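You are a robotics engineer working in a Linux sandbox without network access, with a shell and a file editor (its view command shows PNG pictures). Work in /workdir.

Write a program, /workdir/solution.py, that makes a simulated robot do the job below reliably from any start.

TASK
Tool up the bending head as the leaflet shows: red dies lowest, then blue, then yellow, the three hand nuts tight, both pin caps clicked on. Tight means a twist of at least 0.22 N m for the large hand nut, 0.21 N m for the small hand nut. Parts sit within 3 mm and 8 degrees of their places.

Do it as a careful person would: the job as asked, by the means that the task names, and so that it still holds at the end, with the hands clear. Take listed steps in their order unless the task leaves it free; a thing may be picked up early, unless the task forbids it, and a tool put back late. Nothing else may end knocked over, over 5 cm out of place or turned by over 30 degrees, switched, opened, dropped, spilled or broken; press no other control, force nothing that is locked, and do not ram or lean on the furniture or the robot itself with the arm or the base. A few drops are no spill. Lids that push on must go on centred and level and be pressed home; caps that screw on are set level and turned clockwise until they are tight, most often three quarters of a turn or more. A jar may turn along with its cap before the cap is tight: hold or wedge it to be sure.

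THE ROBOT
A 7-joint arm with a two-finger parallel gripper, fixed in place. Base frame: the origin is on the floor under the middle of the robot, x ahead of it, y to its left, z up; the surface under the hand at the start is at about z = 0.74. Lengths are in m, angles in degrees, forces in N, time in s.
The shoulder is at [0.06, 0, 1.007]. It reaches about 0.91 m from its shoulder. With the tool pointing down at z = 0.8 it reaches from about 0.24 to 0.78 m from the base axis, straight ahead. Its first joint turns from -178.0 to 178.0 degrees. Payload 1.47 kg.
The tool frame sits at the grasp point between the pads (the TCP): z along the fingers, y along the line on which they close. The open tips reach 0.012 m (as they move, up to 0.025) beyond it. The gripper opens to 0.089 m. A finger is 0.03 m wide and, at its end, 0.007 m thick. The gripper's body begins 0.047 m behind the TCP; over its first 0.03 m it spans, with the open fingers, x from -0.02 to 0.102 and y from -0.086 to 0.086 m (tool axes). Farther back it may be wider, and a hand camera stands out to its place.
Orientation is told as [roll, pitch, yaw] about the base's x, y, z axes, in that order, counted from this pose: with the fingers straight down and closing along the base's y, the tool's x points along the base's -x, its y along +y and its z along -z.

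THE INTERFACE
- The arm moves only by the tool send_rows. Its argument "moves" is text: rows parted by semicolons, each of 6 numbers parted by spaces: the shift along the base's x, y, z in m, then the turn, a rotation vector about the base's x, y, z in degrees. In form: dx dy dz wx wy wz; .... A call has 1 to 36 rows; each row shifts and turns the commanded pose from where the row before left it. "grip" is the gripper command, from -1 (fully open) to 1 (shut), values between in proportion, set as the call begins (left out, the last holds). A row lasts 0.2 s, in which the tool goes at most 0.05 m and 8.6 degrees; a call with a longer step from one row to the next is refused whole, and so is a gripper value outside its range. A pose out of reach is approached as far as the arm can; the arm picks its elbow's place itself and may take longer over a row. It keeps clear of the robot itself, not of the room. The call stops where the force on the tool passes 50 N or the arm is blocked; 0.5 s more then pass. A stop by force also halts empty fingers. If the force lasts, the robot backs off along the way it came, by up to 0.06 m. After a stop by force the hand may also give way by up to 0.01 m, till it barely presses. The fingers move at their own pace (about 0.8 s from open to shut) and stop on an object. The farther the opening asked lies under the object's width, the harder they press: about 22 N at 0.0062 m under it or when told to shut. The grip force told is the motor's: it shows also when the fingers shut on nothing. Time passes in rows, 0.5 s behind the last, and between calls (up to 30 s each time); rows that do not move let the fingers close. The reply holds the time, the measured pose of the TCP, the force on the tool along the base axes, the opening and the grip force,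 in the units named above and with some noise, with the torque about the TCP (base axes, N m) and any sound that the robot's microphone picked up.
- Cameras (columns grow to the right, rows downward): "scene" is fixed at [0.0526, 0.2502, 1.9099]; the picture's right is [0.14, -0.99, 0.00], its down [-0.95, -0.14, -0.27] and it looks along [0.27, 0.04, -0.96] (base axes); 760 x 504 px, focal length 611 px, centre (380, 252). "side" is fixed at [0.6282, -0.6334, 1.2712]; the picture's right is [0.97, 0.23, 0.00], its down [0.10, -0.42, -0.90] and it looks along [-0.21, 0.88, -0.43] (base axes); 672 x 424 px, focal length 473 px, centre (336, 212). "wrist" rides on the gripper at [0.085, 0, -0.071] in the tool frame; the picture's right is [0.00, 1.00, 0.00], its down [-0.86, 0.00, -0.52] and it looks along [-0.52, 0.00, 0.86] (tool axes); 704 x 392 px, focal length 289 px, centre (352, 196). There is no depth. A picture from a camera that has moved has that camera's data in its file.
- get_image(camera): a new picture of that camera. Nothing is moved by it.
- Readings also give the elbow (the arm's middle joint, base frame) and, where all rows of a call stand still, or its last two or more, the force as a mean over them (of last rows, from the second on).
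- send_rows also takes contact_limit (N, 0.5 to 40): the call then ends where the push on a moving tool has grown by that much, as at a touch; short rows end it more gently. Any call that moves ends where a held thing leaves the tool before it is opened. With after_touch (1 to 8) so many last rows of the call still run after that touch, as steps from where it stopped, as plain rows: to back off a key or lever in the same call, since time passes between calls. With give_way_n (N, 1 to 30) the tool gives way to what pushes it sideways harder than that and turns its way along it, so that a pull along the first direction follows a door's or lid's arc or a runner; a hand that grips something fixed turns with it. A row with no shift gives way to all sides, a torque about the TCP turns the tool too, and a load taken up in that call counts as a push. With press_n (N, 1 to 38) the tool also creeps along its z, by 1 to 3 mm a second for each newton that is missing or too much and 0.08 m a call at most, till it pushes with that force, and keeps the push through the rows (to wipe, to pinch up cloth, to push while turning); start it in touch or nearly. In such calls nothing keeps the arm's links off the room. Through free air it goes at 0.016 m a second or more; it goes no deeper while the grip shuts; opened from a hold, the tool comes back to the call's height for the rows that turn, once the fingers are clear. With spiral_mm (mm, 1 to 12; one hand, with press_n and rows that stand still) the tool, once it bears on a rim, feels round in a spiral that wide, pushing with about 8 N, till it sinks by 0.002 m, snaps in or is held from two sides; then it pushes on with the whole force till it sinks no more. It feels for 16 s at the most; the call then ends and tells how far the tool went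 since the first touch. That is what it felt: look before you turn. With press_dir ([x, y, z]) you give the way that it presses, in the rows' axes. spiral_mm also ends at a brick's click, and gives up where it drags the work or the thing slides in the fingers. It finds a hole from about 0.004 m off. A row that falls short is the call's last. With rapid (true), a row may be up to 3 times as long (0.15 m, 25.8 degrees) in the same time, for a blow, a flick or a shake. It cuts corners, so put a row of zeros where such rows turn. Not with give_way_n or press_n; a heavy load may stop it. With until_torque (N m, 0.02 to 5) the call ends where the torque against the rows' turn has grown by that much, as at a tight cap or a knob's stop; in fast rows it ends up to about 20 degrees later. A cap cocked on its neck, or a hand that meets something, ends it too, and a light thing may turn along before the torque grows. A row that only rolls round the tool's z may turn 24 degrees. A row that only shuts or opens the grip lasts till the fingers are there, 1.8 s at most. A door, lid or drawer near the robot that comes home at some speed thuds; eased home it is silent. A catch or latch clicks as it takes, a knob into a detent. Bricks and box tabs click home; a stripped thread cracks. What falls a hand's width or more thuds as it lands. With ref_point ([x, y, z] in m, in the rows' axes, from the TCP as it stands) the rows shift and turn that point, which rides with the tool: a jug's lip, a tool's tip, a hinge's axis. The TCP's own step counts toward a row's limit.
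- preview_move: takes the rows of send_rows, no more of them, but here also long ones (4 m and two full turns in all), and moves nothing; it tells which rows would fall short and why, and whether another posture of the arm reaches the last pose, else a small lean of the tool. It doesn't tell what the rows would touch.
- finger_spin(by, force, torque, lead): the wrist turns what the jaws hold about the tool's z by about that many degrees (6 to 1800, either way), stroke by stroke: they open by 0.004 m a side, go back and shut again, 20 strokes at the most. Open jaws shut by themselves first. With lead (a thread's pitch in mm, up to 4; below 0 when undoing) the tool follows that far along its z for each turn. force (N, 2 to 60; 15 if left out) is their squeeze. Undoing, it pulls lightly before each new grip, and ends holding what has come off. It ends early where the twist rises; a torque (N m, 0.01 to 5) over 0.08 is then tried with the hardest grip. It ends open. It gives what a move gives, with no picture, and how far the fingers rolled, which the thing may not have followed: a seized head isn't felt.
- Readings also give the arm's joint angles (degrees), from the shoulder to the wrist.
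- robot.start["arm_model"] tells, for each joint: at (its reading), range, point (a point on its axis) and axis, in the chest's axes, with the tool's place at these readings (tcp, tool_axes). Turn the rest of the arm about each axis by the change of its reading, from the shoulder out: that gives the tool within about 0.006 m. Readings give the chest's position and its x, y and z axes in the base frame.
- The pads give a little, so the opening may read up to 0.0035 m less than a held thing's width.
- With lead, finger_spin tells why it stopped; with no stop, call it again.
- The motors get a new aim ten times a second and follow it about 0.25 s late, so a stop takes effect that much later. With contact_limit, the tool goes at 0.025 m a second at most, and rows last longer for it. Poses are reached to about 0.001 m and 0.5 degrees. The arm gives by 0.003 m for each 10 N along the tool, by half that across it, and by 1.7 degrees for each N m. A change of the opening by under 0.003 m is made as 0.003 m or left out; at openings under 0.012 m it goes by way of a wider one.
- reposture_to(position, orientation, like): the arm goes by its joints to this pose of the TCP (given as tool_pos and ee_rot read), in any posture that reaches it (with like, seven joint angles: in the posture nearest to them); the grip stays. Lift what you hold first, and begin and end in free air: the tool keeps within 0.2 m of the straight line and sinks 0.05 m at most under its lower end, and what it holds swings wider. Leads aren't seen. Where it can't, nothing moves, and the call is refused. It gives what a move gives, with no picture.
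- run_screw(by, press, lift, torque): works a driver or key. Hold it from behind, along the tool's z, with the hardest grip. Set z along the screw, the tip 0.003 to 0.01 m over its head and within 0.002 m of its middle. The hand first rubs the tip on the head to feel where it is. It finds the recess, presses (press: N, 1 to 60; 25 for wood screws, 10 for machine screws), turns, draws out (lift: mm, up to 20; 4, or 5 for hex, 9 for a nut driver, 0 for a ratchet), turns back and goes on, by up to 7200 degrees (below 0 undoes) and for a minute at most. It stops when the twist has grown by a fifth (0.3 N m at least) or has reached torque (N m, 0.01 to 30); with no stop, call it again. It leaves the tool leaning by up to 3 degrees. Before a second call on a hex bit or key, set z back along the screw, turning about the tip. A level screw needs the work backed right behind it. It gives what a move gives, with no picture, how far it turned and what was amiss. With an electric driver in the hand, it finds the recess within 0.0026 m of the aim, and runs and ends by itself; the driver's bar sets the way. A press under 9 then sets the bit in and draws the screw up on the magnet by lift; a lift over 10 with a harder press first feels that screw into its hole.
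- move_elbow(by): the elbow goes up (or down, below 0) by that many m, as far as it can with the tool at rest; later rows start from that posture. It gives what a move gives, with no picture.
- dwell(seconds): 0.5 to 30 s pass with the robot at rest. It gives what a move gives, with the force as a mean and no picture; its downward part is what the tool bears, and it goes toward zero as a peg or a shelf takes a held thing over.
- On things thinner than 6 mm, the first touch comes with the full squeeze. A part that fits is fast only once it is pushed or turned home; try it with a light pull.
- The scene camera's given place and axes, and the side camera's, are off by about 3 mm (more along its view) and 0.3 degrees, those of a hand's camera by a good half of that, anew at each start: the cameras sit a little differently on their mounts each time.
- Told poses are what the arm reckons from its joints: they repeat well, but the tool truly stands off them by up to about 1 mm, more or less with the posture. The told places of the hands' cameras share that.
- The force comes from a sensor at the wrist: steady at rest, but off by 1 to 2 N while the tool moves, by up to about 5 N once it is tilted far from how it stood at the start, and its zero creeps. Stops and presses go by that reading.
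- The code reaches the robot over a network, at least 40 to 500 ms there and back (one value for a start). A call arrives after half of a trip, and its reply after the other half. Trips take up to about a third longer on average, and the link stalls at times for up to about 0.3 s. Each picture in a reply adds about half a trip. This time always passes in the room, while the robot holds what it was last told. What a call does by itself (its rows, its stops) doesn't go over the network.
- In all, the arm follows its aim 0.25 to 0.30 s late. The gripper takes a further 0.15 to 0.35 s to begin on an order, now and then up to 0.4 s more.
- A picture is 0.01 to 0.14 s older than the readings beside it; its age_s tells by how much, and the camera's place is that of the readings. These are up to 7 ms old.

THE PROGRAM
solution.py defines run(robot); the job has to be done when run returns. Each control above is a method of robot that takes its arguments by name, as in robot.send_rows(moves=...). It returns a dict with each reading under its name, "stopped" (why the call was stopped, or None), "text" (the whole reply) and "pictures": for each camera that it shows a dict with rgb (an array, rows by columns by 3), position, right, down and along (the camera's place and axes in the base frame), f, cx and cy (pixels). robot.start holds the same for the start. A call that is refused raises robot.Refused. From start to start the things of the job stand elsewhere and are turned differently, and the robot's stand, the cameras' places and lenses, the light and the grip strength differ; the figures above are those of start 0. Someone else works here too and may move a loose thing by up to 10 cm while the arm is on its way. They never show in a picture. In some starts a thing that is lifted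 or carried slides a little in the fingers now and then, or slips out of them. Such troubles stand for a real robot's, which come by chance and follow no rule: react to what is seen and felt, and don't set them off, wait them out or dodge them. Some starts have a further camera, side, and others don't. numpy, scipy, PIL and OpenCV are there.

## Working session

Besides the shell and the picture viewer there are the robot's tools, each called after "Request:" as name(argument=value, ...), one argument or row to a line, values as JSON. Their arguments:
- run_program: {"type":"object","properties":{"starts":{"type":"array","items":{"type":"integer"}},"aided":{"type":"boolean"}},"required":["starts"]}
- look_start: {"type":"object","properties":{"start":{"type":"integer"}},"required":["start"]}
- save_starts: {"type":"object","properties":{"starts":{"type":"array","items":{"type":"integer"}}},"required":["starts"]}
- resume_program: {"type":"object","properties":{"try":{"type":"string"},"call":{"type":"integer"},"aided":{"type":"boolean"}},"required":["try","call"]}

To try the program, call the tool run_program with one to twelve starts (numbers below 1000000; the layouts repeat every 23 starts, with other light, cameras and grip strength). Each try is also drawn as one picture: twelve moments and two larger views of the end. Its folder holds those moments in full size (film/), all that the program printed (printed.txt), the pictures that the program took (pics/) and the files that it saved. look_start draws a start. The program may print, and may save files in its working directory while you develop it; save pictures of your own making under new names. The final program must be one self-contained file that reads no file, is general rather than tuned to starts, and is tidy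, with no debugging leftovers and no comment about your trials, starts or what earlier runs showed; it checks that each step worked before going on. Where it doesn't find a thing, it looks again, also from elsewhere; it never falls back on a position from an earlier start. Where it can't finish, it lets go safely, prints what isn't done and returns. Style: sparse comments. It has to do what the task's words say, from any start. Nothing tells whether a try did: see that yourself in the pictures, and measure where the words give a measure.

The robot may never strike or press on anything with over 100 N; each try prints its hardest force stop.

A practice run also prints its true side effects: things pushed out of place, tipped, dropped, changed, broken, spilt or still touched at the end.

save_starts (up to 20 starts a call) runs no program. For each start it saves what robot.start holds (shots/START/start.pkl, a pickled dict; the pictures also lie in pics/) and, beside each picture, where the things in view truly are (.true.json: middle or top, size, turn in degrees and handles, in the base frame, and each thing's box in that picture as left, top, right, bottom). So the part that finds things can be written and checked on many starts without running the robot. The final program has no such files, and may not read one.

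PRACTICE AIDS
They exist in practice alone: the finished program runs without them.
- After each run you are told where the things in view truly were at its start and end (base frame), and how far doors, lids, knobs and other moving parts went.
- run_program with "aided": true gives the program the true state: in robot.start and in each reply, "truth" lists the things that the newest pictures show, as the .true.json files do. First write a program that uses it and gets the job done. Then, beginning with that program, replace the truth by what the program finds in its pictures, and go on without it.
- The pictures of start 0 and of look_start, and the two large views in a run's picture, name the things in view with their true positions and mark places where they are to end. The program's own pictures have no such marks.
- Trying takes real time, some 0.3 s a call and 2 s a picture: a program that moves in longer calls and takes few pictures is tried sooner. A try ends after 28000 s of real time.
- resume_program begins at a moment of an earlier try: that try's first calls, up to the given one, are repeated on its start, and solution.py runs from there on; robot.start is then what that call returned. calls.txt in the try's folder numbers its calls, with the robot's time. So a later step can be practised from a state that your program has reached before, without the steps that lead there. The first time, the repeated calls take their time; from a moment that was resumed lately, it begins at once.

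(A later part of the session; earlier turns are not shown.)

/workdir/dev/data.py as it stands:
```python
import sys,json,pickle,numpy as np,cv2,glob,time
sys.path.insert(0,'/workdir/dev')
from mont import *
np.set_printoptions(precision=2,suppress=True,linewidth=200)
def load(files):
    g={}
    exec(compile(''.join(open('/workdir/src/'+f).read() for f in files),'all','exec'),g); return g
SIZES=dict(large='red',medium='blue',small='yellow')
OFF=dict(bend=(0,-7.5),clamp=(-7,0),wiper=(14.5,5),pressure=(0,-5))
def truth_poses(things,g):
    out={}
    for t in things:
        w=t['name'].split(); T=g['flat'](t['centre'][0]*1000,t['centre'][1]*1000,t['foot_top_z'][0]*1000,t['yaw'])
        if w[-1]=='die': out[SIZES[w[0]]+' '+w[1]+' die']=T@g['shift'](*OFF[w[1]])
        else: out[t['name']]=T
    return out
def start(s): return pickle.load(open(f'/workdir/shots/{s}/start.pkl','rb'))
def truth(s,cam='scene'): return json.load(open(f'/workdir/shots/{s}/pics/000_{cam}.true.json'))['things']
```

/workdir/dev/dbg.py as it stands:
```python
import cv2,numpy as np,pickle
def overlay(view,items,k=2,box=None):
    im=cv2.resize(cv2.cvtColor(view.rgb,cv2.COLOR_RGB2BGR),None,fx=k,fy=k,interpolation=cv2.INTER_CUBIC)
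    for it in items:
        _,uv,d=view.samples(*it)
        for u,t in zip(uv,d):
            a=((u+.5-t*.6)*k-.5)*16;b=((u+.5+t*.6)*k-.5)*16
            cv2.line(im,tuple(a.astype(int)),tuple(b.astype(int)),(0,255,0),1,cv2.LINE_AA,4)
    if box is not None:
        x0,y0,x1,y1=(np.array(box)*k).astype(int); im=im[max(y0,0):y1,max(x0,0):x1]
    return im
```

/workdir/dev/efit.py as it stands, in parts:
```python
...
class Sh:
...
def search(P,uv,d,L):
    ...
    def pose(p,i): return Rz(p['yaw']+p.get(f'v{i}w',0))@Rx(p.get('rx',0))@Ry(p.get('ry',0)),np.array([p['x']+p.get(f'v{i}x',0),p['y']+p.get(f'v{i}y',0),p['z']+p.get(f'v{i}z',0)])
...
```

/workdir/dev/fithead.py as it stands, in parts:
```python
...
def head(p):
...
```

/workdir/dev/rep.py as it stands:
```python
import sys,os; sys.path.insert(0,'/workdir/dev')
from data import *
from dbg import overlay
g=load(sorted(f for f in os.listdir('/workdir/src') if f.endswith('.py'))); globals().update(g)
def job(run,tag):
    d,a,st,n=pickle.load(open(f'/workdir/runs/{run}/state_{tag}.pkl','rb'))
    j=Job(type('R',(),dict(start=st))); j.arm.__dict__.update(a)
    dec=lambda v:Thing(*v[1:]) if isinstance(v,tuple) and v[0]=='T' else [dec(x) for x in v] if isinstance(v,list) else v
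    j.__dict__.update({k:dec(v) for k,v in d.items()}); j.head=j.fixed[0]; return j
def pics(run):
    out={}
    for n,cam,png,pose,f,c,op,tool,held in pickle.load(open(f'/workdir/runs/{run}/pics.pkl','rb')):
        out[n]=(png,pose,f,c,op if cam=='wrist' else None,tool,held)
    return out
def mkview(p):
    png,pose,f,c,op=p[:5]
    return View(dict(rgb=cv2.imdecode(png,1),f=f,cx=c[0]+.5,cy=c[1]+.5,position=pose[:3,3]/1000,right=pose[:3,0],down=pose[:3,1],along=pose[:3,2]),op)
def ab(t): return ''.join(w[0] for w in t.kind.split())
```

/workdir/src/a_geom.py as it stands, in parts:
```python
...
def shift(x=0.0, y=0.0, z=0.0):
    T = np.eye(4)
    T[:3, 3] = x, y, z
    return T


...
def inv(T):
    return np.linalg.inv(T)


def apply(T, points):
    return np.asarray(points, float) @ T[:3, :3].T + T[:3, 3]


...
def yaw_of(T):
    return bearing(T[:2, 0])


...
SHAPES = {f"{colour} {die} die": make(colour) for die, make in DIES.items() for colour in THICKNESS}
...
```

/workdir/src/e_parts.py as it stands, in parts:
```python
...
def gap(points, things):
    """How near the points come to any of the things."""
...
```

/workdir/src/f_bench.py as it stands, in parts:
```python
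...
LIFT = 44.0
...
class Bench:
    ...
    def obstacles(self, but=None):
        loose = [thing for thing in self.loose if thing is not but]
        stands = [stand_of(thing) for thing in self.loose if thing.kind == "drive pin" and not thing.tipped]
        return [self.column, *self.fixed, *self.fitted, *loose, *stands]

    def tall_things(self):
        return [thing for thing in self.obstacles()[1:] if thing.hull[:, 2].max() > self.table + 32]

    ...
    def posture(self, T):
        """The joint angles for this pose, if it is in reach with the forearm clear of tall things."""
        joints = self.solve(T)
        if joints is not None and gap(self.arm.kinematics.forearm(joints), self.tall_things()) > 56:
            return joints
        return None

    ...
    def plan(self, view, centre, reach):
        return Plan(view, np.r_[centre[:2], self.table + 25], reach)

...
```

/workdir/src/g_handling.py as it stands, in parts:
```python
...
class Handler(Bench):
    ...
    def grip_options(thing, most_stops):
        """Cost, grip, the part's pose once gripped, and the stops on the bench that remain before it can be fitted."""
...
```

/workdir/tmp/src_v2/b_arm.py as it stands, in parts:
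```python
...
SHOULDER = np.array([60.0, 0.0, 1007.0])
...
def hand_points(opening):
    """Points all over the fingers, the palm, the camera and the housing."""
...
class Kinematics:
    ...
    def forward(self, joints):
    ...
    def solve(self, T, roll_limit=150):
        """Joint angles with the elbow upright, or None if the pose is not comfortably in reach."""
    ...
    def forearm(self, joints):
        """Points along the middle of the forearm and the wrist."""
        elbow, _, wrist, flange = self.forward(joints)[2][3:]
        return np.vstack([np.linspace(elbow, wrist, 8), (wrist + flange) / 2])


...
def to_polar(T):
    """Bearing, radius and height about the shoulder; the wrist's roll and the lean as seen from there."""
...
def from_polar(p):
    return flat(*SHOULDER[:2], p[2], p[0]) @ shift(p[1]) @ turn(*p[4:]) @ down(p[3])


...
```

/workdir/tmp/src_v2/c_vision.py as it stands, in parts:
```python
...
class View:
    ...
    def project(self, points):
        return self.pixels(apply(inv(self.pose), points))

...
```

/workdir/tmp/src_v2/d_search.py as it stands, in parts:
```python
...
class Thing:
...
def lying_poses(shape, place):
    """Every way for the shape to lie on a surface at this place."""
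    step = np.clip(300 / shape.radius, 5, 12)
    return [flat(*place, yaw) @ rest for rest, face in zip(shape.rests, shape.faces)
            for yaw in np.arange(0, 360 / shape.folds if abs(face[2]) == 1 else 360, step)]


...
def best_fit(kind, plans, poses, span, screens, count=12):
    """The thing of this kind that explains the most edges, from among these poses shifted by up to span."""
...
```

```bash
cd /workdir && for s in 9 2 20 12; do echo S$s; grep -B12 -A1 "SETBACK" runs/021_start$s/log.txt | grep -v "get_image\|# look" | sed 's/q \[[^]]*\]//' | cut -c1-190 | head -14; done; grep -h "# seat red bend" runs/021_*/log.txt | awk '{print}' | head -0; for d in runs/021_*; do echo $d $(grep "# seat .* bend" $d/log.txt | sed 's/.*die \[//; s/\].*//' | awk '{printf "%s ", $6}' | cut -c1-80); done
```

```text
S9
98 240.5 line 6  [-383.    57.5  159.7] F [-0.1, 0.0, -0.7] M [0.02, -0.01, 0.0] w 18.0 28.3  
99 246.8 travel 25  [ -3.5  28.  242.6] F [0.0, -0.1, -0.3] M [0.0, 0.0, 0.01] w 18.0 28.1  
   # hold drive pin change(tool) (array([-0.49, -0.65,  0.24]), array([ 0.,  0., -0.])) 0.95
101 248.7 line 1  [ -2.8  28.7 231.8] F [0.0, 0.0, -0.4] M [0.0, 0.0, 0.01] w 18.0 28.4  
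102 254.2 lower 23 {'contact_limit': 5.0} [ -2.7  28.3 149.3] F [0.0, 0.0, -0.5] M [0.01, 0.0, 0.01] w 18.0 27.8  
   # lower drive pin end [ -2.35  28.55 142.04] short 8 True calls 1
103 255.8 let_go 1 {'grip': 0.46} [ -2.7  28.5 149.7] F [-0.1, -0.1, 0.0] M [0.01, -0.01, 0.01] w 23.6 0.0  
104 257.6 line 4  [ -2.3  28.3 198.6] F [0.1, 0.0, 0.3] M [0.0, 0.02, 0.01] w 23.6 0.0  
105 260.1 travel 7  [ -3.1 -17.5 215.4] F [0.1, 0.0, -0.2] M [-0.01, 0.02, -0.01] w 23.6 0.1  
   # seat drive pin [-0.18  0.92  2.88  0.    0.    0.  ] 0.84
   # SETBACK the drive pin is not on its seat
   # STATE r106 call 106
--
112 269.9 line 2  [ -3.6  33.8 187.8] F [0.3, 0.4, 0.2] M [-0.06, 0.05, 0.0] w 29.6 0.1  
S2
414 1109.4 finger_spin 1 {'by': 1140.0, 'force': 15.0, 'torque': 0.3, 'lead': 1.58} [ -0.1  -0.7 177.5] F [0.7, -0.2, 0.3] M [0.04, 0.12, -0.02] w 55.2 0.1  ['fingers rolled: 1030.0', 'strok
415 1175.3 finger_spin 1 {'by': 1140.0, 'force': 15.0, 'torque': 0.3, 'lead': 1.58} [ -0.3  -0.1 174.2] F [1.2, -0.6, 0.7] M [0.1, 0.19, -0.02] w 55.2 0.0  ['fingers rolled: 900.0', 'strokes
416 1201.0 finger_spin 1 {'by': 1140.0, 'force': 15.0, 'torque': 0.3, 'lead': 1.58} [ -0.1  -0.3 174.4] F [0.6, 0.2, 0.9] M [-0.02, 0.1, -0.02] w 55.2 0.1  ['fingers rolled: 109.0', 'strokes
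417 1203.1 tighten 1 {'grip': 1.0} [ -0.1  -0.3 174.5] F [1.1, 0.5, 0.7] M [0.08, 0.11, -0.07] w 37.2 26.9  
418 1204.2 tighten 2  [ -0.1  -0.3 174.5] F [0.4, -1.0, 0.9] M [0.46, -0.02, 0.35] w 37.2 27.4  
419 1205.4 tighten 2  [ -0.   -0.4 174.4] F [1.8, -0.1, 1.2] M [-0.31, 0.33, 0.37] w 37.2 27.5  
420 1206.7 let_go 1 {'grip': -0.04} [ -0.   -0.4 174.4] F [0.4, -0.5, 0.8] M [0.08, 0.08, -0.02] w 45.9 0.0  
   # twist 0.37
421 1207.8 line 2  [ -0.1  -0.1 193.8] F [0.4, -0.3, 1.1] M [0.07, 0.07, -0.02] w 45.9 0.1  
422 1209.8 travel 6  [-41.5 -27.3 215.3] F [0.9, 0.0, 0.8] M [0.01, 0.15, -0.01] w 45.9 0.0  
   # seat large hand nut [ 0.75  0.64  2.65  0.    0.   34.09] 0.69
   # SETBACK the large hand nut is not on its seat
   # STATE r423 call 423
--
S20
   # seat red bend die [ 0.15  0.43  0.36  0.    0.   -0.08] 0.96
   # STATE 1 call 64
65 154.1 stand_off 1 {'grip': -0.89} [-49.9   8.3 216.1] F [0.1, -0.3, 0.2] M [0.03, 0.0, 0.0] w 84.3 0.0  
66 157.5 travel 12  [-226.3  -98.7   97.2] F [0.4, -0.5, 0.1] M [0.06, 0.05, -0.01] w 84.3 0.1  
   # grip blue bend die [-230. -101.   13.] [ 32. 521. 767. -87.  -0.   0.] cost 0 w 72 skew 0 stops 0 open 84
68 160.1 line 2  [-226.8  -99.2   65.7] F [0.1, -0.2, 0.1] M [0.02, 0.0, 0.0] w 84.3 0.1  
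69 162.5 line 8 {'contact_limit': 6.0} [-226.1  -98.9   27.4] F [0.3, 0.0, 0.1] M [0.0, 0.04, -0.01] w 84.3 0.2  
70 164.6 grasp 1 {'grip': 1.0} [-226.1  -99.    27.5] F [0.2, 0.1, 0.2] M [-0.03, 0.02, -0.01] w 0.0 17.8  
71 166.7 grasp 1 {'grip': -0.89} [-226.   -99.    27.4] F [0.3, 0.1, 0.2] M [-0.02, 0.04, 0.0] w 84.3 0.1  
72 168.3 grasp 4  [-226.6  -98.9   97. ] F [0.3, -0.1, -0.1] M [0.02, 0.03, 0.0] w 84.3 0.1  
   # SETBACK the blue bend die was not gripped
   # STATE r72 call 72
S12
   # seat red bend die [-0.16 -0.37  0.32  0.    0.    0.64] 0.99
   # STATE 1 call 67
68 146.6 stand_off 1 {'grip': -0.89} [ -0.3 -41.3 215.4] F [0.2, -0.5, 0.0] M [0.07, 0.04, -0.01] w 84.0 0.0  
69 149.1 travel 9  [ -11.4 -151.4   97.7] F [0.1, -0.5, 0.0] M [0.06, 0.02, -0.01] w 84.0 0.0  
   # grip blue bend die [ -12. -148.   13.] [ 54. 360. 767.   1.  -0.  -0.] cost 0 w 72 skew 0 stops 0 open 84
71 151.3 line 2  [ -11.5 -151.    65.3] F [0.1, -0.5, 0.3] M [0.07, 0.02, 0.0] w 84.0 0.1  
72 153.6 line 8 {'contact_limit': 6.0} [ -11.6 -151.5   26.6] F [-0.1, -0.4, 0.1] M [0.05, 0.0, 0.0] w 84.0 0.0  
73 155.4 grasp 1 {'grip': 1.0} [ -11.6 -151.5   26.5] F [0.0, -0.4, 0.2] M [0.06, 0.01, 0.0] w 0.0 22.4  
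74 157.3 grasp 1 {'grip': -0.89} [ -11.6 -151.5   26.5] F [0.0, -0.4, 0.0] M [0.06, 0.01, 0.0] w 84.3 0.0  
75 158.8 grasp 4  [ -11.5 -151.7   96.8] F [0.0, -0.5, -0.1] M [0.07, 0.03, -0.01] w 84.3 0.1  
   # SETBACK the blue bend die was not gripped
   # STATE r75 call 75
runs/021_start12 10.47 9.31 0.64 None 0.67 -0.61
runs/021_start13 4.34 0.67 -0.06 -0.48
runs/021_start16 14.79 14.59 14.27 14.08 14.08 14.07 14.44 14.2 14.2 14.2 14.2 13.76 13.67 13.69
runs/021_start17 -1.61 0.19 0.01 -0.07
runs/021_start2 2.42 0.5 0.28 0.13
runs/021_start20 -0.08 None 0.25 -0.04
runs/021_start21 1.73 0.02 0.12 0.14
runs/021_start4 None None
runs/021_start8 None None None None None None None
runs/021_start9 -1.51 0.09 -0.38 -0.18
```

```bash
cd /workdir && cat > tmp/t2.py <<'EOF'
import sys; sys.path.insert(0,'/workdir/dev')
from rep import *
run='021_start4'; j=job(run,'r40'); P=pics(run); ims=[]
def crop(v,t,k=4,r=48):
    u=v.project(t.middle); box=np.r_[u-r,u+r]
    return [cv2.resize(overlay(v,x,k,box),(330,330)) for x in ([],[(t.shape.whole,t.pose)])]
ns=[n for n in P if 67<n<=73]; pl=[j.plan(mkview(P[n]),apply(j.head.pose,(-193,119,36)),140) for n in ns]
t=best_fit('red bend die',pl,lying_poses(SHAPES['red bend die'],apply(j.head.pose,(-193,119,0))),18,[])
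print(t.score)
for p in pl: ims.append(np.vstack(crop(p.view,t,4,75)))
for n in (80,):
    v=mkview(P[n]); h=Thing(P[n][6][0],P[n][5]@P[n][6][1]); ims.append(np.vstack(crop(v,h,3,130)))
cv2.imwrite('tmp/a.png',np.hstack(ims))
EOF
python3 tmp/t2.py
```

```text
0.6638297872340425
```

View /workdir/tmp/a.png

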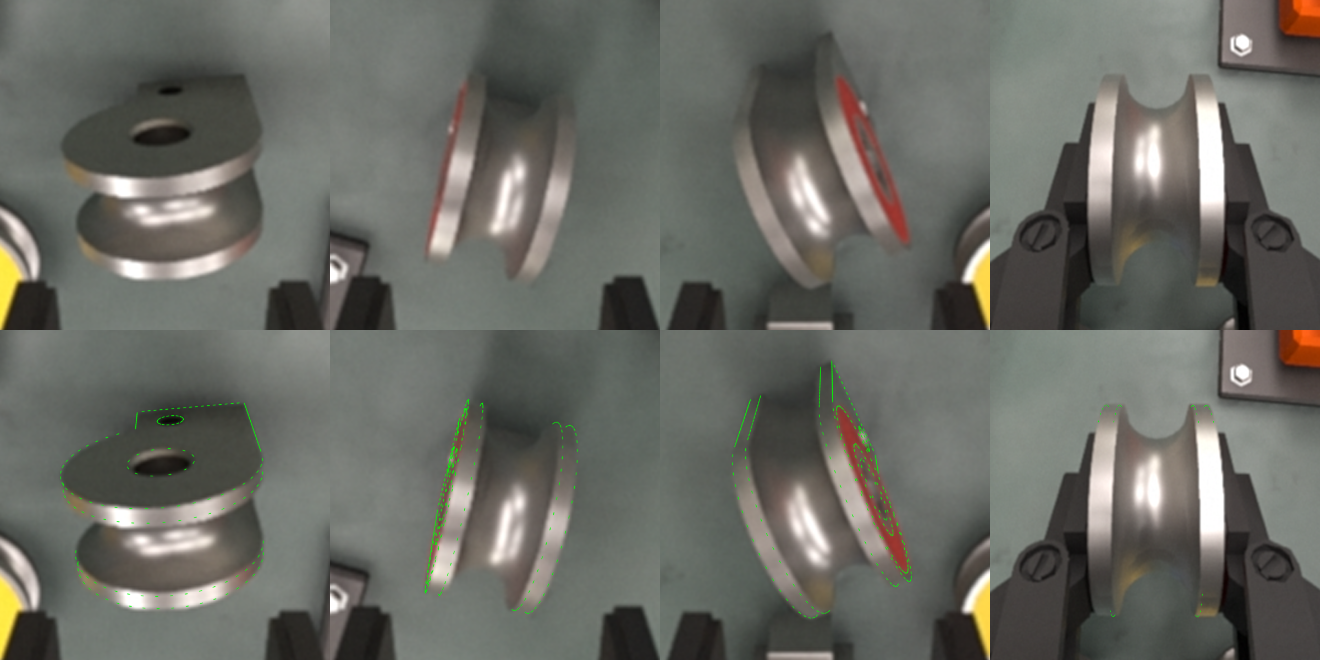

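```bash
cd /workdir && grep "^\(7[5-9]\|8[1-5]\|1[01][0-9]\|13[4-9]\|14[0-6]\) " runs/021_start4/log.txt | grep -v get_image | sed 's/ F \[.*\] w/ w/' | cut -c1-150 | awk 'NR%2==0 || NR>24'; python3 - <<'EOF'
import sys; sys.path.insert(0,'/workdir/dev')
from rep import *
j=job('021_start4','r146'); k=j.arm.kinematics
print(k.limits); print(k.forward(np.zeros(7))[2].round())
import glob,re,collections
q=[]
for f in glob.glob('/workdir/runs/021_start*/log.txt'):
    if 'start4/' in f: continue
    for l in open(f):
        m=re.search(r' q \[([^\]]*)\]',l)
        if m: q.append(list(map(int,m.group(1).split())))
q=np.array(q); print(np.percentile(q,[0,1,50,99,100],axis=0))
EOF
```

```text
76 224.0 line 2  [-227.4  116.4   68.7] w 42.9 0.2 q [ 40  65 -41  67 -14  67 108] 
78 228.1 grasp 1 {'grip': 1.0} [-199.2  118.5   44.4] w 29.9 22.1 q [ 38  66 -41  70 -14  62 108] 
81 233.4 travel 7  [-198.7  118.9   91.2] w 29.9 22.0 q [ 32  53 -35  75  -6  60  97] 
83 237.5 line 4 {'contact_limit': 4.0} [-199.3  119.4   52.8] w 29.9 21.9 q [ 32  56 -34  75  -5  56  99] ['stopped in row 4 touch']
85 240.7 line 4  [-221.6  115.6   90.6] w 40.0 0.0 q [ 34  53 -34  75  -6  61  99] 
102 311.8 line 8 {'contact_limit': 4.0} [-190.1  121.    47.6] w 29.9 21.9 q [ -7  65 -11  51  43  84  59] 
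104 315.1 let_go 1 {'grip': 0.1} [-190.1  120.8   43.2] w 40.0 0.0 q [ -7  65 -10  51  43  84  59] 
106 323.1 travel 28  [-193.3   57.1  235.2] w 40.0 0.1 q [ 12   6 -13 121   4  22  -2] 
110 334.9 travel 20  [-193.5  120.7  123.8] w 40.0 0.0 q [  -6   44    8   71   -6   66 -107] 
114 348.4 stand_off 1 {'grip': 0.17} [-193.4  121.3  124.2] w 36.8 0.1 q [ 19  48 -31  70  24  68  98] 
116 352.2 line 2  [-201.8  117.9   76.6] w 36.8 0.1 q [ 24  49 -30  77  14  57  79] 
118 356.1 grasp 1 {'grip': 1.0} [-194.1  119.7   38.4] w 29.9 21.6 q [ 22  53 -29  77  14  53  79] 
119 358.1 line 6  [-194.4  119.3   81.8] w 29.9 22.1 q [ 23  49 -30  77  13  58  79] 
134 431.6 stand_off 1 {'grip': 0.05} [-206.5  -31.1  135.2] w 42.9 0.1 q [ 15  14 -15 116   4  50 107] 
135 433.9 travel 7  [-200.8  -36.2  103.5] w 42.9 0.0 q [ 12  13 -15 125  19  38 112] 
136 435.2 line 2  [-205.5  -32.    72.2] w 42.9 0.0 q [ 11  18 -13 125  22  34 110] 
137 437.6 line 8 {'contact_limit': 6.0} [-211.1  -28.4   34.5] w 42.9 0.1 q [ 10  23 -11 124  26  29 107] 
138 439.1 grasp 1 {'grip': 1.0} [-211.1  -28.3   34.5] w 29.9 21.7 q [ 10  23 -11 124  26  29 107] 
139 441.1 line 6  [-211.   -29.2   78.3] w 29.9 21.6 q [ 12  17 -13 124  22  35 111] 
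141 447.9 travel 23  [-239.6 -152.5   83.5] w 29.9 21.6 q [ -59  -19   74  166  175   40 -156] 
142 450.3 line 8 {'contact_limit': 4.0} [-239.6 -151.4   54. ] w 29.9 22.0 q [-64 -69 111 166 176  49 -98] ['out of reach, approached as far as the ar
143 451.9 line 4 {'contact_limit': 4.0} [-239.  -150.5   49.7] w 29.9 21.8 q [-66 -68 111 165 175  49 -99] ['out of reach, approached as far as the ar
144 453.3 let_go 1 {'grip': 0.1} [-239.1 -150.4   49.7] w 40.0 0.0 q [-66 -68 111 165 175  49 -99] 
145 454.6 line 3  [-237.6 -164.    57.1] w 40.0 0.1 q [-62 -67 110 168 175  48 -99] ["out of reach, approached as far as the arm can: row 2 (row 2: th
146 456.4 travel 11  [-238.8 -152.6  101.9] w 40.0 0.1 q [ -58  -51   89  167  163   40 -113] ["out of reach, approached as far as the arm can: row 2 
[[-175.  175.]
 [-116.  118.]
 [-175.  175.]
 [  -3.  181.]
 [-175.  175.]
 [ -95.  178.]
 [-175.  175.]]
[[  60.   -0. 1007.]
 [  60.   -0. 1007.]
 [  60.   -0. 1300.]
 [ 112.   -0. 1300.]
 [  35.   -0. 1643.]
 [  35.   -0. 1643.]
 [ -41.   -0. 1740.]]
[[-165.    -84.    -61.     25.   -125.      2.   -149.  ]
 [-140.34  -58.    -37.     41.    -34.     13.   -130.34]
 [  27.     21.      9.    103.     -2.     57.      0.  ]
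 [  73.     70.    136.    160.67   54.     81.    156.  ]
 [ 105.     77.    146.    177.     97.     94.    175.  ]]
```

```bash
cd /workdir && python3 - <<'EOF'
import sys; sys.path.insert(0,'/workdir/dev')
from rep import *
import glob,re,collections
for f in sorted(glob.glob('/workdir/runs/021_start*/log.txt')):
    if 'start4/' in f: continue
    L=[]
    for l in open(f):
        m=re.search(r' q \[([^\]]*)\]',l)
        if m: L.append((int(l.split()[0]),l.split()[2],list(map(int,m.group(1).split())),'reach' in l))
    odd=[x for x in L if abs(x[2][2])>75 or x[2][3]>155]
    print(f[-20:],len(odd),'of',len(L),'reach',sum(x[3] for x in L),odd[:2],odd[-1:])
j=job('021_start4','r146'); k=j.arm.kinematics
for r,z,ly,lx in ((400,785,-50,0),(330,785,-60,0),(450,785,-60,0),(500,785,-60,0),(213,780,0,0),(240,780,0,0),(300,780,0,0),(340,780,0,50),(330,980,-31,0),(330,900,-31,0),(250,1080,-31,0)):
    T=from_polar(np.array([0,r,z,0,lx,ly])); q=k.solve(T); print(r,z,ly,lx,q if q is None else (q.round(),k.forward(q)[2][[3,5,6]].round()[:,[0,2]].tolist()))
EOF
```

```text
/021_start12/log.txt 11 of 346 reach 0 [(25, 'travel', [58, -53, -4, 162, -5, 52, 4], False), (83, 'travel', [56, -21, 8, 162, 5, 39, -3], False)] [(387, 'line', [33, -16, 4, 161, 2, 36, -12], False)]
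/021_start13/log.txt 6 of 341 reach 0 [(23, 'travel', [64, -46, 7, 165, 10, 30, -7], False), (25, 'travel', [14, -59, -2, 171, -4, 37, 3], False)] [(368, 'grasp', [25, -2, 49, 156, 4, 26, 34], False)]
/021_start16/log.txt 1 of 234 reach 0 [(25, 'travel', [38, -58, -10, 170, -16, 37, 11], False)] [(25, 'travel', [38, -58, -10, 170, -16, 37, 11], False)]
/021_start17/log.txt 175 of 329 reach 0 [(25, 'travel', [28, -82, 7, 177, 11, 54, -8], False), (194, 'travel', [12, -84, 21, 175, 32, 60, -24], False)] [(416, 'travel', [-92, -54, 98, 85, 53, 86, 75], False)]
s/021_start2/log.txt 2 of 422 reach 0 [(25, 'travel', [36, -46, 9, 165, 13, 30, -10], False), (451, 'travel', [25, -48, 22, 164, 30, 33, -21], False)] [(451, 'travel', [25, -48, 22, 164, 30, 33, -21], False)]
/021_start20/log.txt 1 of 342 reach 0 [(25, 'travel', [7, -68, 1, 173, 2, 44, -1], False)] [(25, 'travel', [7, -68, 1, 173, 2, 44, -1], False)]
/021_start21/log.txt 7 of 326 reach 0 [(23, 'travel', [80, -33, 1, 158, 0, 24, 0], False), (25, 'travel', [34, -76, -9, 175, -14, 50, 10], False)] [(78, 'line', [34, -23, 12, 170, 9, 33, 45], False)]
s/021_start8/log.txt 1 of 31 reach 0 [(25, 'travel', [32, -54, 11, 162, 12, 53, -10], False)] [(25, 'travel', [32, -54, 11, 162, 12, 53, -10], False)]
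s/021_start9/log.txt 7 of 363 reach 0 [(25, 'travel', [42, -60, 20, 169, 28, 41, -19], False), (415, 'travel', [39, -9, 8, 157, -17, 13, -149], False)] [(428, 'stand_off', [33, -9, 15, 162, -16, 9, -149], False)]
400 785 -50 0 (array([  0.,  30.,   0., 168.,   0., -67.,   0.]), [[251.0, 1235.0], [222.0, 885.0], [345.0, 881.0]])
330 785 -60 0 None
450 785 -60 0 (array([  0.,  41.,   0., 157.,   0., -78.,   0.]), [[293.0, 1192.0], [258.0, 843.0], [380.0, 860.0]])
500 785 -60 0 (array([  0.,  41.,   0., 149.,   0., -70.,   0.]), [[292.0, 1193.0], [308.0, 843.0], [430.0, 860.0]])
213 780 0 0 None
240 780 0 0 (array([  0., -21.,   0., 175.,   0.,  26.,   0.]), [[3.0, 1299.0], [224.0, 1027.0], [300.0, 930.0]])
300 780 0 0 (array([  0.,  -8.,   0., 163.,   0.,  25.,   0.]), [[69.0, 1305.0], [284.0, 1027.0], [360.0, 930.0]])
340 780 0 50 (array([-25.,  16.,   0., 140.,  51.,  63., -66.]), [[180.0, 1274.0], [369.0, 992.0], [400.0, 876.0]])
330 980 -31 0 (array([  0., -54.,   0., 168.,  -0.,  35.,   0.]), [[-147.0, 1221.0], [198.0, 1152.0], [313.0, 1108.0]])
330 900 -31 0 None
250 1080 -31 0 (array([  0., -76.,   0., 158.,  -0.,  67.,   0.]), [[-211.0, 1130.0], [118.0, 1252.0], [233.0, 1208.0]])
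```

```bash
cd /workdir && cat > dev/why2.py <<'EOF'
import sys; sys.path.insert(0,'/workdir/dev')
from rep import *
j=job(sys.argv[1],sys.argv[2]); kind=sys.argv[3]; j.tried=[]
t=[t for t in j.loose if t.kind==kind][0]; n=0; print(apply(inv(j.head.pose),t.middle),'shoulder',apply(inv(j.head.pose),SHOULDER),'yaw',yaw_of(inv(j.head.pose)@t.pose),[(o.kind,apply(inv(j.head.pose),o.pose[:3,3]).round(),round(yaw_of(inv(j.head.pose)@o.pose))) for o in j.fixed[1:]])
out=[]
for cost,gr,part,stops in j.grip_options(t,5):
    T=part@gr.pose; q=j.solve(T)
    if q is not None:
        w=min(88,gr.width+(40 if gr.skew else 7)); cl=[(ab(o),round(float(min(gap(apply(T@shift(z=-b),hand_points(round(w))),[o]) for b in (0,20,45))),1)) for o in j.obstacles(t)]
        out.append((min(c for _,c in cl),'  %.0f w%.0f sk%d'%(cost,gr.width,gr.skew),to_polar(T).round()[3:],'fore %.0f'%gap(j.arm.kinematics.forearm(q),j.tall_things()),j.posture(shift(z=LIFT)@T) is not None,[c for c in cl if c[1]<2]))
for o in sorted(out,key=lambda o:-o[0])[:int(sys.argv[4])]: print(*o[1:])
EOF
python3 dev/why2.py 021_start8 r70 "red bend die" 14; ls runs/021_start8/*look*| tail -2
```

```text
runs/021_start8/0064_look.jpg
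runs/021_start8/0069_look.jpgTraceback (most recent call last):
  File "/workdir/dev/why2.py", line 3, in <module>
    j=job(sys.argv[1],sys.argv[2]); kind=sys.argv[3]; j.tried=[]
  File "/workdir/dev/rep.py", line 6, in job
    d,a,st,n=pickle.load(open(f'/workdir/runs/{run}/state_{tag}.pkl','rb'))
                         ~~~~^^^^^^^^^^^^^^^^^^^^^^^^^^^^^^^^^^^^^^^^^^^^^
FileNotFoundError: [Errno 2] No such file or directory: '/workdir/runs/021_start8/state_r70.pkl'
```

```bash
cd /workdir && wc -l src/*.py dev/*.py && cat mk.sh lg.sh && cat src/a_geom.py
```

```text
   422 src/a_geom.py
   191 src/b_arm.py
    96 src/c_vision.py
   195 src/d_search.py
   153 src/e_parts.py
   247 src/f_bench.py
   226 src/g_handling.py
   220 src/h_job.py
    76 dev/base.py
    18 dev/data.py
    11 dev/dbg.py
    25 dev/det.py
   101 dev/efit.py
   107 dev/exp1.py
    25 dev/f2.py
    32 dev/fithead.py
    62 dev/fitparts.py
    11 dev/m.py
    10 dev/mont.py
    30 dev/plan.py
    18 dev/rep.py
    27 dev/tri.py
    14 dev/why.py
    11 dev/why2.py
    96 dev/wrap.py
  2424 total
#!/bin/bash
# usage: mk.sh UNTIL [RESUME] [extra.py]
cd /workdir; cat src/*.py dev/wrap.py $3 > solution.py
echo "UNTIL=$1; RESUME='$2'; NOSPIN=${NOSPIN:-0}" >> solution.py
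python3 -c "import ast;ast.parse(open('solution.py').read())"
#!/bin/bash
# lg.sh RUN [from-pattern] [to-pattern]
f=$(ls -d /workdir/runs/$1*|head -1)/log.txt
sed -n "/${2:-.}/,/${3:-ZZZZ}/p" $f | grep -v "# look \|get_image" | sed 's/q \[[^]]*\]//' | cut -c1-${W:-300}
"""Tools up the bending head. Lengths are in mm and angles in degrees; poses are 4x4 matrices."""
import collections
import copy
import functools
import itertools

import cv2
import numpy as np
from scipy.spatial.transform import Rotation


# ---------------------------------------------------------------- poses

def shift(x=0.0, y=0.0, z=0.0):
    T = np.eye(4)
    T[:3, 3] = x, y, z
    return T


def turn(x=0.0, y=0.0, z=0.0):
    T = np.eye(4)
    T[:3, :3] = cv2.Rodrigues(np.radians([x, y, z], dtype=float))[0]
    return T


def flat(x, y, z, yaw):
    return shift(x, y, z) @ turn(z=yaw)


def down(heading, pitch=0.0, roll=0.0):
    """The tool pointing down, its camera side toward the heading; pitch raises the camera side."""
    return turn(z=heading) @ turn(y=-pitch) @ turn(x=180 + roll)


def facing(direction):
    """A turn that brings this direction straight down."""
    T = np.eye(4)
    T[:3, :3] = Rotation.align_vectors([(0, 0, -1)], [direction])[0].as_matrix()
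    return T


def inv(T):
    return np.linalg.inv(T)


def apply(T, points):
    return np.asarray(points, float) @ T[:3, :3].T + T[:3, 3]


def rotvec(R):
    return Rotation.from_matrix(R[:3, :3]).as_rotvec(degrees=True)


def nudge(T, step):
    """Shift T and turn it about its own origin, both along the outer axes."""
    out = T.copy()
    out[:3, :3] = turn(*step[3:6])[:3, :3] @ T[:3, :3]
    out[:3, 3] += step[:3]
    return out


def between(A, B):
    """The step that nudges A onto B."""
    return np.r_[B[:3, 3] - A[:3, 3], rotvec(B[:3, :3] @ A[:3, :3].T)]


def wrap(angle, period=360.0):
    return (angle + period / 2) % period - period / 2


def bearing(v):
    return np.degrees(np.arctan2(v[1], v[0]))


def yaw_of(T):
    return bearing(T[:2, 0])


def tilt_of(T):
    return np.degrees(np.arccos(np.clip(T[2, 2], -1, 1)))


def unit(v):
    return v / (np.linalg.norm(v, axis=-1, keepdims=True) + 1e-12)


def rect(x0, x1, y0, y1):
    return np.array([(x0, y0), (x1, y0), (x1, y1), (x0, y1)], float)


def arc(x, y, r, n=16, start=0, stop=360):
    a = np.radians(start + (stop - start) * (np.arange(n) + 0.5) / n)
    return np.c_[x + r * np.cos(a), y + r * np.sin(a)]


def raised(points, z):
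    return np.c_[points, np.full(len(points), float(z))]


# ---------------------------------------------------------------- shapes

class Shape:
    """Edge samples to look for, colour probes, and convex solids that hide or obstruct."""

    def __init__(self, folds=1, faces=()):
        self.folds, self.faces = folds, [(0, 0, -1), *faces]
        self.points, self.tangents = np.zeros((0, 3)), np.zeros((0, 3))
        self.radii, self.usual, self.below = np.zeros(0), np.zeros(0, bool), False
        self.solids, self.corners, self.probes = [], [], []

    def add(self, points, tangents, radius=0.0):
        self.points = np.vstack([self.points, points])
        self.tangents = np.vstack([self.tangents, np.broadcast_to(unit(tangents), points.shape)])
        self.radii = np.r_[self.radii, np.full(len(points), radius)]
        self.usual = np.r_[self.usual, np.full(len(points), not self.below)]

    def underside(self):
        """The edges added from here on count only for a part that may have tipped."""
        self.below = True

    def line(self, a, b, pitch=3.0, radius=0.0):
        a, b = np.array(a, float), np.array(b, float)
        n = max(1, int(np.linalg.norm(b - a) / pitch - 0.5))
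        self.add(a + (b - a) * np.linspace(0, 1, n + 2)[1:-1, None], b - a, radius)

    def outline(self, polygon, z, pitch=3.0, closed=True):
        p = raised(np.array(polygon, float), z)
        for a, b in zip(p if closed else p[:-1], np.roll(p, -1, 0)):
            self.line(a, b, pitch)

    def curve(self, polygon, z):
        p = raised(polygon, z)
        self.add(p, np.roll(p, -1, 0) - np.roll(p, 1, 0))

    def circle(self, x, y, r, z, n=16, start=0, stop=360):
        p = arc(0, 0, r, n, start, stop)
        self.add(raised(p + (x, y), z), raised(p[:, ::-1] * (-1, 1), 0))

    def uprights(self, polygon, z0, z1, pitch=6.0):
        for x, y in polygon:
            self.line((x, y, z0), (x, y, z1), pitch)

    def groove(self, a, b, height, ends):
        """A die's half-round groove from a to b, with the solid on its left."""
        radius, inward = height / 2 - 4, unit(np.subtract(b, a)[::-1] * (-1.0, 1))
        for z in (4, height - 4):
            self.line((*a, z), (*b, z))
        across, up = arc(0, 0, 1, 10, -90, 90).T
        for end in ends:
            self.add(np.c_[end + radius * across[:, None] * inward, height / 2 + radius * up],
                     np.c_[-up[:, None] * inward, across])

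    def prism(self, polygon, z0, z1, cuts=()):
        p = np.array(polygon, float)
        n = unit((np.roll(p, -1, 0) - p)[:, ::-1] * (1, -1))
        self.solids.append((np.vstack([(0, 0, 1), (0, 0, -1), raised(n, 0), *cuts]),
                            np.r_[z1, -z0, (n * p).sum(1), np.zeros(len(cuts))]))
        self.corners.append(np.vstack([raised(p, z0), raised(p, z1)]))

    def rod(self, x, y, r, z0, z1, pitch=None):
        """A cylinder; with a pitch, its two silhouette lines are looked for too."""
        self.prism(arc(x, y, r), z0, z1)
        if pitch:
            for side in (-r, r):
                self.line((x, y, z0), (x, y, z1), pitch, side)

    def probe(self, colour, points, z, share=0.9):
        """This share of the points should show the colour; a share below 0 should not show it."""
        self.probes.append((colour, raised(np.array(points, float), z), share))

    def label(self, colour, x0, x1, y0, y1, z):
        self.outline(rect(x0, x1, y0, y1), z, 2.5)
        self.probe(colour, np.vstack([rect(x0 + m, x1 - m, y0 + m, y1 - m) for m in (3, 7)]), z)

    def middle(self):
        corners = np.vstack(self.corners)
        return (corners.min(0) + corners.max(0)) / 2

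    def radius(self):
        return np.linalg.norm((np.vstack(self.corners) - self.middle)[:, :2], axis=1).max()

    def hull(self):
        return np.vstack(self.corners + [self.points])

    def whole(self):
        whole = copy.copy(self)
        whole.usual = np.ones_like(self.usual)
        return whole

    def rests(self):
        """The poses in which the shape can lie on a level surface with its middle over the origin, upright first."""
        corners = np.vstack(self.corners)
        return [shift(*-apply(T, self.middle)[:2], -apply(T, corners)[:, 2].min()) @ T for T in map(facing, self.faces)]

    def top_samples(self):
        """Some of the edge samples that show from above."""
        shown = np.flatnonzero(self.usual & (np.abs(self.tangents[:, 2]) < 0.95) & (np.abs(self.points[:, 2] - 0.3) > 0.1)
                               & ~self.hides(self.points, np.array([0, 0, 1e4])))
        return shown[::len(shown) // 90 + 1]

    def hides(self, points, eye):
        hidden = np.zeros(len(points), bool)
        for normals, offsets in self.solids:
            rate = (eye - points) @ normals.T
            room = offsets - 0.4 - points @ normals.T
            at = room / np.where(np.abs(rate) < 1e-9, 1e-9, rate)
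            enter = np.where(rate <= -1e-9, at, 0).max(1)
            leave = np.where(rate > -1e-9, at, 1).min(1)
            hidden |= np.maximum(enter, 0) < np.minimum(leave, 1)
        return hidden

    def distance(self, points):
        """A lower bound on how far each point lies outside the solids."""
        least = np.inf
        for normals, offsets in self.solids:
            beyond = points @ normals.T - offsets
            across, up = beyond[:, normals[:, 2] == 0].max(1), beyond[:, :2].max(1)
            least = np.minimum(least, np.where((across > 0) & (up > 0), np.maximum(np.hypot(across, up), beyond[:, -1]),
                                               beyond.max(1)))
        return least


PLATE, STACK, BAR_TOP = 40.0, 118.0, 134.0
SPINDLE, DRIVE_HOLE, SQUARE_POST, TIE_POST = (0, 0), (-3, 33), (64, -7), (75, 55)
PINS = (12, -75), (68, -75)
SLOT = (-66, 23)
THICKNESS = {"red": 30.0, "blue": 26.0, "yellow": 22.0}
SIDES = [(0, 0, 1), (0, 1, 0), (0, -1, 0), (1, 0, 0), (-1, 0, 0)]


def head_shape():
    """Origin under the spindle, x toward the square post, y toward the leaflet."""
    s = Shape()
    for box, z in ((rect(-128, 123.2, -103.3, 88.3), 8.5), (rect(-31.9, 101.7, -95.7, 75.7), PLATE),
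                   (rect(-111.9, -32.4, -12.2, 58.1), 37.4)):
        s.outline(box, z, 9)
        s.prism(box, 0, z)
    half = [(-101.6, 24), (-66.5, 24), (-66.5, 6.5), (-73.5, 6.5), (-73.5, 14.5), (-82.2, 14.5)]
    holder = np.array(half + [(x, -y) for x, y in half[::-1]]) + (0, 23)
    s.outline(holder, 120.5, 4)
    s.uprights(holder[[0, 1, 2, 9, 10, 11]], PLATE, 118, 8)
    for box in ((-101.6, -82.2, -1, 47), (-101.6, -66.5, 37.5, 47), (-101.6, -66.5, -1, 8.5),
                (-73.5, -66.5, 29.5, 47), (-73.5, -66.5, -1, 16.5)):
        s.prism(rect(*box), 0, 120.5)
    s.rod(*SPINDLE, 7.95, PLATE, 131.5, 6)
    s.rod(*TIE_POST, 12.9, PLATE, 118.2, 6)
    s.circle(*TIE_POST, 12.9, 118.2, 24)
    s.rod(*TIE_POST, 7.95, STACK, 131.5)
    for post in (SPINDLE, TIE_POST):
        s.circle(*post, 7.95, 131.5)
        s.circle(*post, 4, 144.6)
        s.rod(*post, 4.2, 131, 144.6)
    square = rect(-4.7, 4.7, -4.7, 4.7) + SQUARE_POST
    s.uprights(square, PLATE, 116.8)
    s.prism(square, PLATE, 116.8)
    s.rod(*SQUARE_POST, 2.2, 116, 127.6)
    s.circle(*SQUARE_POST, 1.95, 127.6, 8)
    for pin in PINS:
        s.rod(*pin, 3.92, PLATE, 131.7, 6)
        s.circle(*pin, 2.5, 133.2, 8)
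    s.circle(*DRIVE_HOLE, 4.85, PLATE)
    s.probe("orange", np.vstack([rect(-97, -87, 4, 42), rect(-96, -88, 16, 30)]), 120.5)
    s.probe("orange", rect(-55, -40, -6, 52), 37.4)
    s.probe("orange", np.vstack([rect(-110, -50, -85, -45), rect(10, 90, -50, 30)]), 24, -0.9)
    return s


def bend_shape(colour):
    s, h = Shape(1, [(0, 0, 1), (-1, 0, 0), (0, 1, 0), (0.88, 0.48, 0)]), THICKNESS[colour]
    s.circle(0, 0, 25.5, h, 48)
    s.circle(0, 0, 14, h, 28)
    for z in (h, 0):
        s.circle(0, 0, 9.4, z, 12)
        s.circle(0, 0, 28, z, 30, 185, 425)
        s.outline([(8.1, 27), (8.1, 44.1), (-28, 44.1), (-28, 0)], z, 2, closed=False)
        s.circle(*DRIVE_HOLE, 4.2, z)
        s.underside()
    for z in (4, h - 4):
        s.circle(0, 0, 28, z, 30, 185, 425)
    s.uprights([(8, 44)], 0, h, 3)
    s.groove((-28, 44), (-28, 0), h, [(-28, 44)])
    s.rod(0, 0, 28, 0, h)
    s.prism(rect(-28, 8, 0, 44), 0, h)
    s.probe(colour, arc(0, 0, 20, 12), h)
    s.probe(colour, arc(0, 0, 8, 6), h, -0.8)
    return s


def clamp_shape(colour):
    s, h = Shape(1, SIDES), THICKNESS[colour]
    half = [(29.7, 20.85), (0, 20.85), (0, 5.9), (-8.3, 5.9), (-8.3, 11.85), (-15.95, 11.85)]
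    body = half + [(x, -y) for x, y in half[::-1]]
    s.label(colour, 4.85, 24.9, -17, 17, h)
    for z in (h, 0):
        s.outline(body, z, 2)
        s.underside()
    s.uprights([(x, y) for x, y in body if x < 1 and abs(y) > 6], 0, h, 3)
    s.groove(body[-1], body[0], h, [body[-1], body[0]])
    for box in ((0, 30, -21, 21), (-9, 1, -6, 6), (-16, -8.3, -12, 12)):
        s.prism(rect(*box), 0, h)
    s.probe(colour, np.vstack([rect(0, 30, -10, 10), rect(10, 20, -22, 22)]), h, -0.8)
    return s


def wiper_shape(colour):
    s, h = Shape(1, [*SIDES[:-1], (-1, 1, 0)]), THICKNESS[colour]
    body = [(-50, -21), (21, -21), (21, 11), (-18, 11)]
    s.label(colour, -26, -9, -18, 1, h)
    for z in (h, 0):
        s.outline(body, z)
        s.outline(rect(-5.25, 5.25, -5.25, 5.25), z, 2)
        s.underside()
    s.uprights(body[2:], 0, h, 3)
    s.groove(*body[:2], h, body[1:2])
    s.prism(body, 0, h)
    s.probe("brass", [(-36, -16), (-31, -12), (0, -15), (8, -11), (16, -16), (15, -3), (15, 6), (-12, 6)], h)
    return s


def pressure_shape(colour):
    s, h = Shape(1, SIDES), THICKNESS[colour]
    body = rect(-44.9, 44.9, -11, 20.9)
    s.label(colour, -19, 19, -7, 17, h)
    for z in (h, 0):
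        s.outline(body, z, 4)
        for x in (-28, 28):
            s.circle(x, 0, 4.5, z)
        s.underside()
    s.uprights(body[:2], 0, h, 3)
    s.groove(*body[2:], h, body[2:])
    s.prism(rect(-45, 45, -11, 21), 0, h)
    s.probe(colour, np.vstack([rect(-25, 25, 9, 16), rect(-39, 39, -5, 15)]), h, -0.8)
    return s


def bar_shape():
    s, body = Shape(2, SIDES[1:]), rect(-61.3, 61.3, -13.9, 13.9)
    for z in (16, 0):
        s.outline(body, z, 4)
        for x in (-46.5, 46.5):
            s.circle(x, 0, 8.5, z, 24)
        s.underside()
    s.uprights(body, 0, 16, 3)
    s.prism(rect(-61.5, 61.5, -14, 14), 0, 16)
    s.probe("orange", np.vstack([rect(-x, x, -8, 8) for x in (10, 22, 33)]), 16)
    s.probe("table", np.vstack([rect(-x, x, -27, 27) for x in (10, 30, 50)]), 8, 0.3)
    return s


def drive_pin_shape():
    """Origin at the tip."""
    s = Shape(360, [(1, 0, -0.058)])
    s.circle(0, 0, 8.7, 107.4, 24)
    s.circle(0, 0, 8.95, 86.5, 24)
    s.rod(0, 0, 8.95, 86.5, 106.5, 2.5)
    s.rod(0, 0, 3.96, 36, 86.5, 2.5)
    s.underside()
    s.rod(0, 0, 3.96, 0, 36, 2.5)
    s.circle(0, 0, 3.2, 0, 12)
    s.probe("green", arc(0, 0, 4.5, 8), 108)
    return s


def post_shape(radius, height):
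    s = Shape(360)
    s.rod(0, 0, radius, 0, height)
    return s


def nut_shape(colour, radius, lobe, boss, bore):
    s, a = Shape(6, [(0, 0, 1), (0, 1, 0), (1, 0, 0)]), np.radians(np.arange(60) * 6 + 3)
    ring = np.c_[np.cos(a), np.sin(a)]
    s.curve(ring * (radius + lobe * np.cos(6 * a))[:, None], 26.5)
    s.curve(ring * (radius + 0.8 + lobe * np.cos(6 * a))[:, None], 14.6)
    s.rod(0, 0, radius - lobe + 0.8, 14.6, 26.5)
    s.underside()
    s.rod(0, 0, boss, 0, 14.6, 1.5)
    s.circle(0, 0, boss, 0, 36)
    s.circle(0, 0, bore, 0)
    s.probe(colour, arc(0, 0, radius - 5.5, 12), 26.5)
    s.probe("table", arc(0, 0, radius + 16, 12), 18, 0.4)
    return s


def cap_shape():
    s = Shape(360, [(0, 0, 1), (1, 0, 0)])
    s.circle(0, 0, 8, 18.3, 24)
    s.circle(0, 0, 9.1, 16.6, 24)
    s.circle(0, 0, 8.95, 0.3, 24)
    s.rod(0, 0, 9.2, 0, 17, 2)
    s.underside()
    s.circle(0, 0, 4.3, 0, 24)
    s.probe("dark", arc(0, 0, 4, 8), 18)
    s.probe("table", arc(0, 0, 25, 12), 9, 0.4)
    return s


def leaflet_shape():
    """Origin in the middle of the lower edge; the sheet leans back toward y."""
    s, lean = Shape(), turn(x=-29)
    sheet = apply(lean, [(-210, 0, 0), (210, 0, 0), (210, 0, 303), (-210, 0, 303)])
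    for a, b in zip(sheet, np.roll(sheet, -1, 0)):
        s.line(a, b, 14)
    s.prism(rect(-212, 212, 0, 200), 0, 267, [lean[:3, 1] * -1])
    s.probes.append(("paper", apply(lean, [(x, 0, z) for z in (7, 60, 120) for x in (-203, 203)]
                                    + [(x, 0, 7) for x in range(-160, 161, 40)]), 0.9))
    s.probe("paper", [(x, -8) for x in range(-200, 201, 40)] + [(-222, 8), (222, 8)], 0, -0.8)
    return s


DIES = {"bend": bend_shape, "clamp": clamp_shape, "wiper": wiper_shape, "pressure": pressure_shape}
SHAPES = {f"{colour} {die} die": make(colour) for die, make in DIES.items() for colour in THICKNESS}
SHAPES.update({"drive pin": drive_pin_shape(), "pin cap": cap_shape(), "tie bar": bar_shape(),
               "small hand nut": nut_shape("blue", 11.96, 1.34, 8.9, 2.6),
               "large hand nut": nut_shape("dark", 17.32, 1.91, 13.2, 4.4),
               "stand": post_shape(36, 36), "column": post_shape(90, 400), "head": head_shape(), "leaflet": leaflet_shape()})
```

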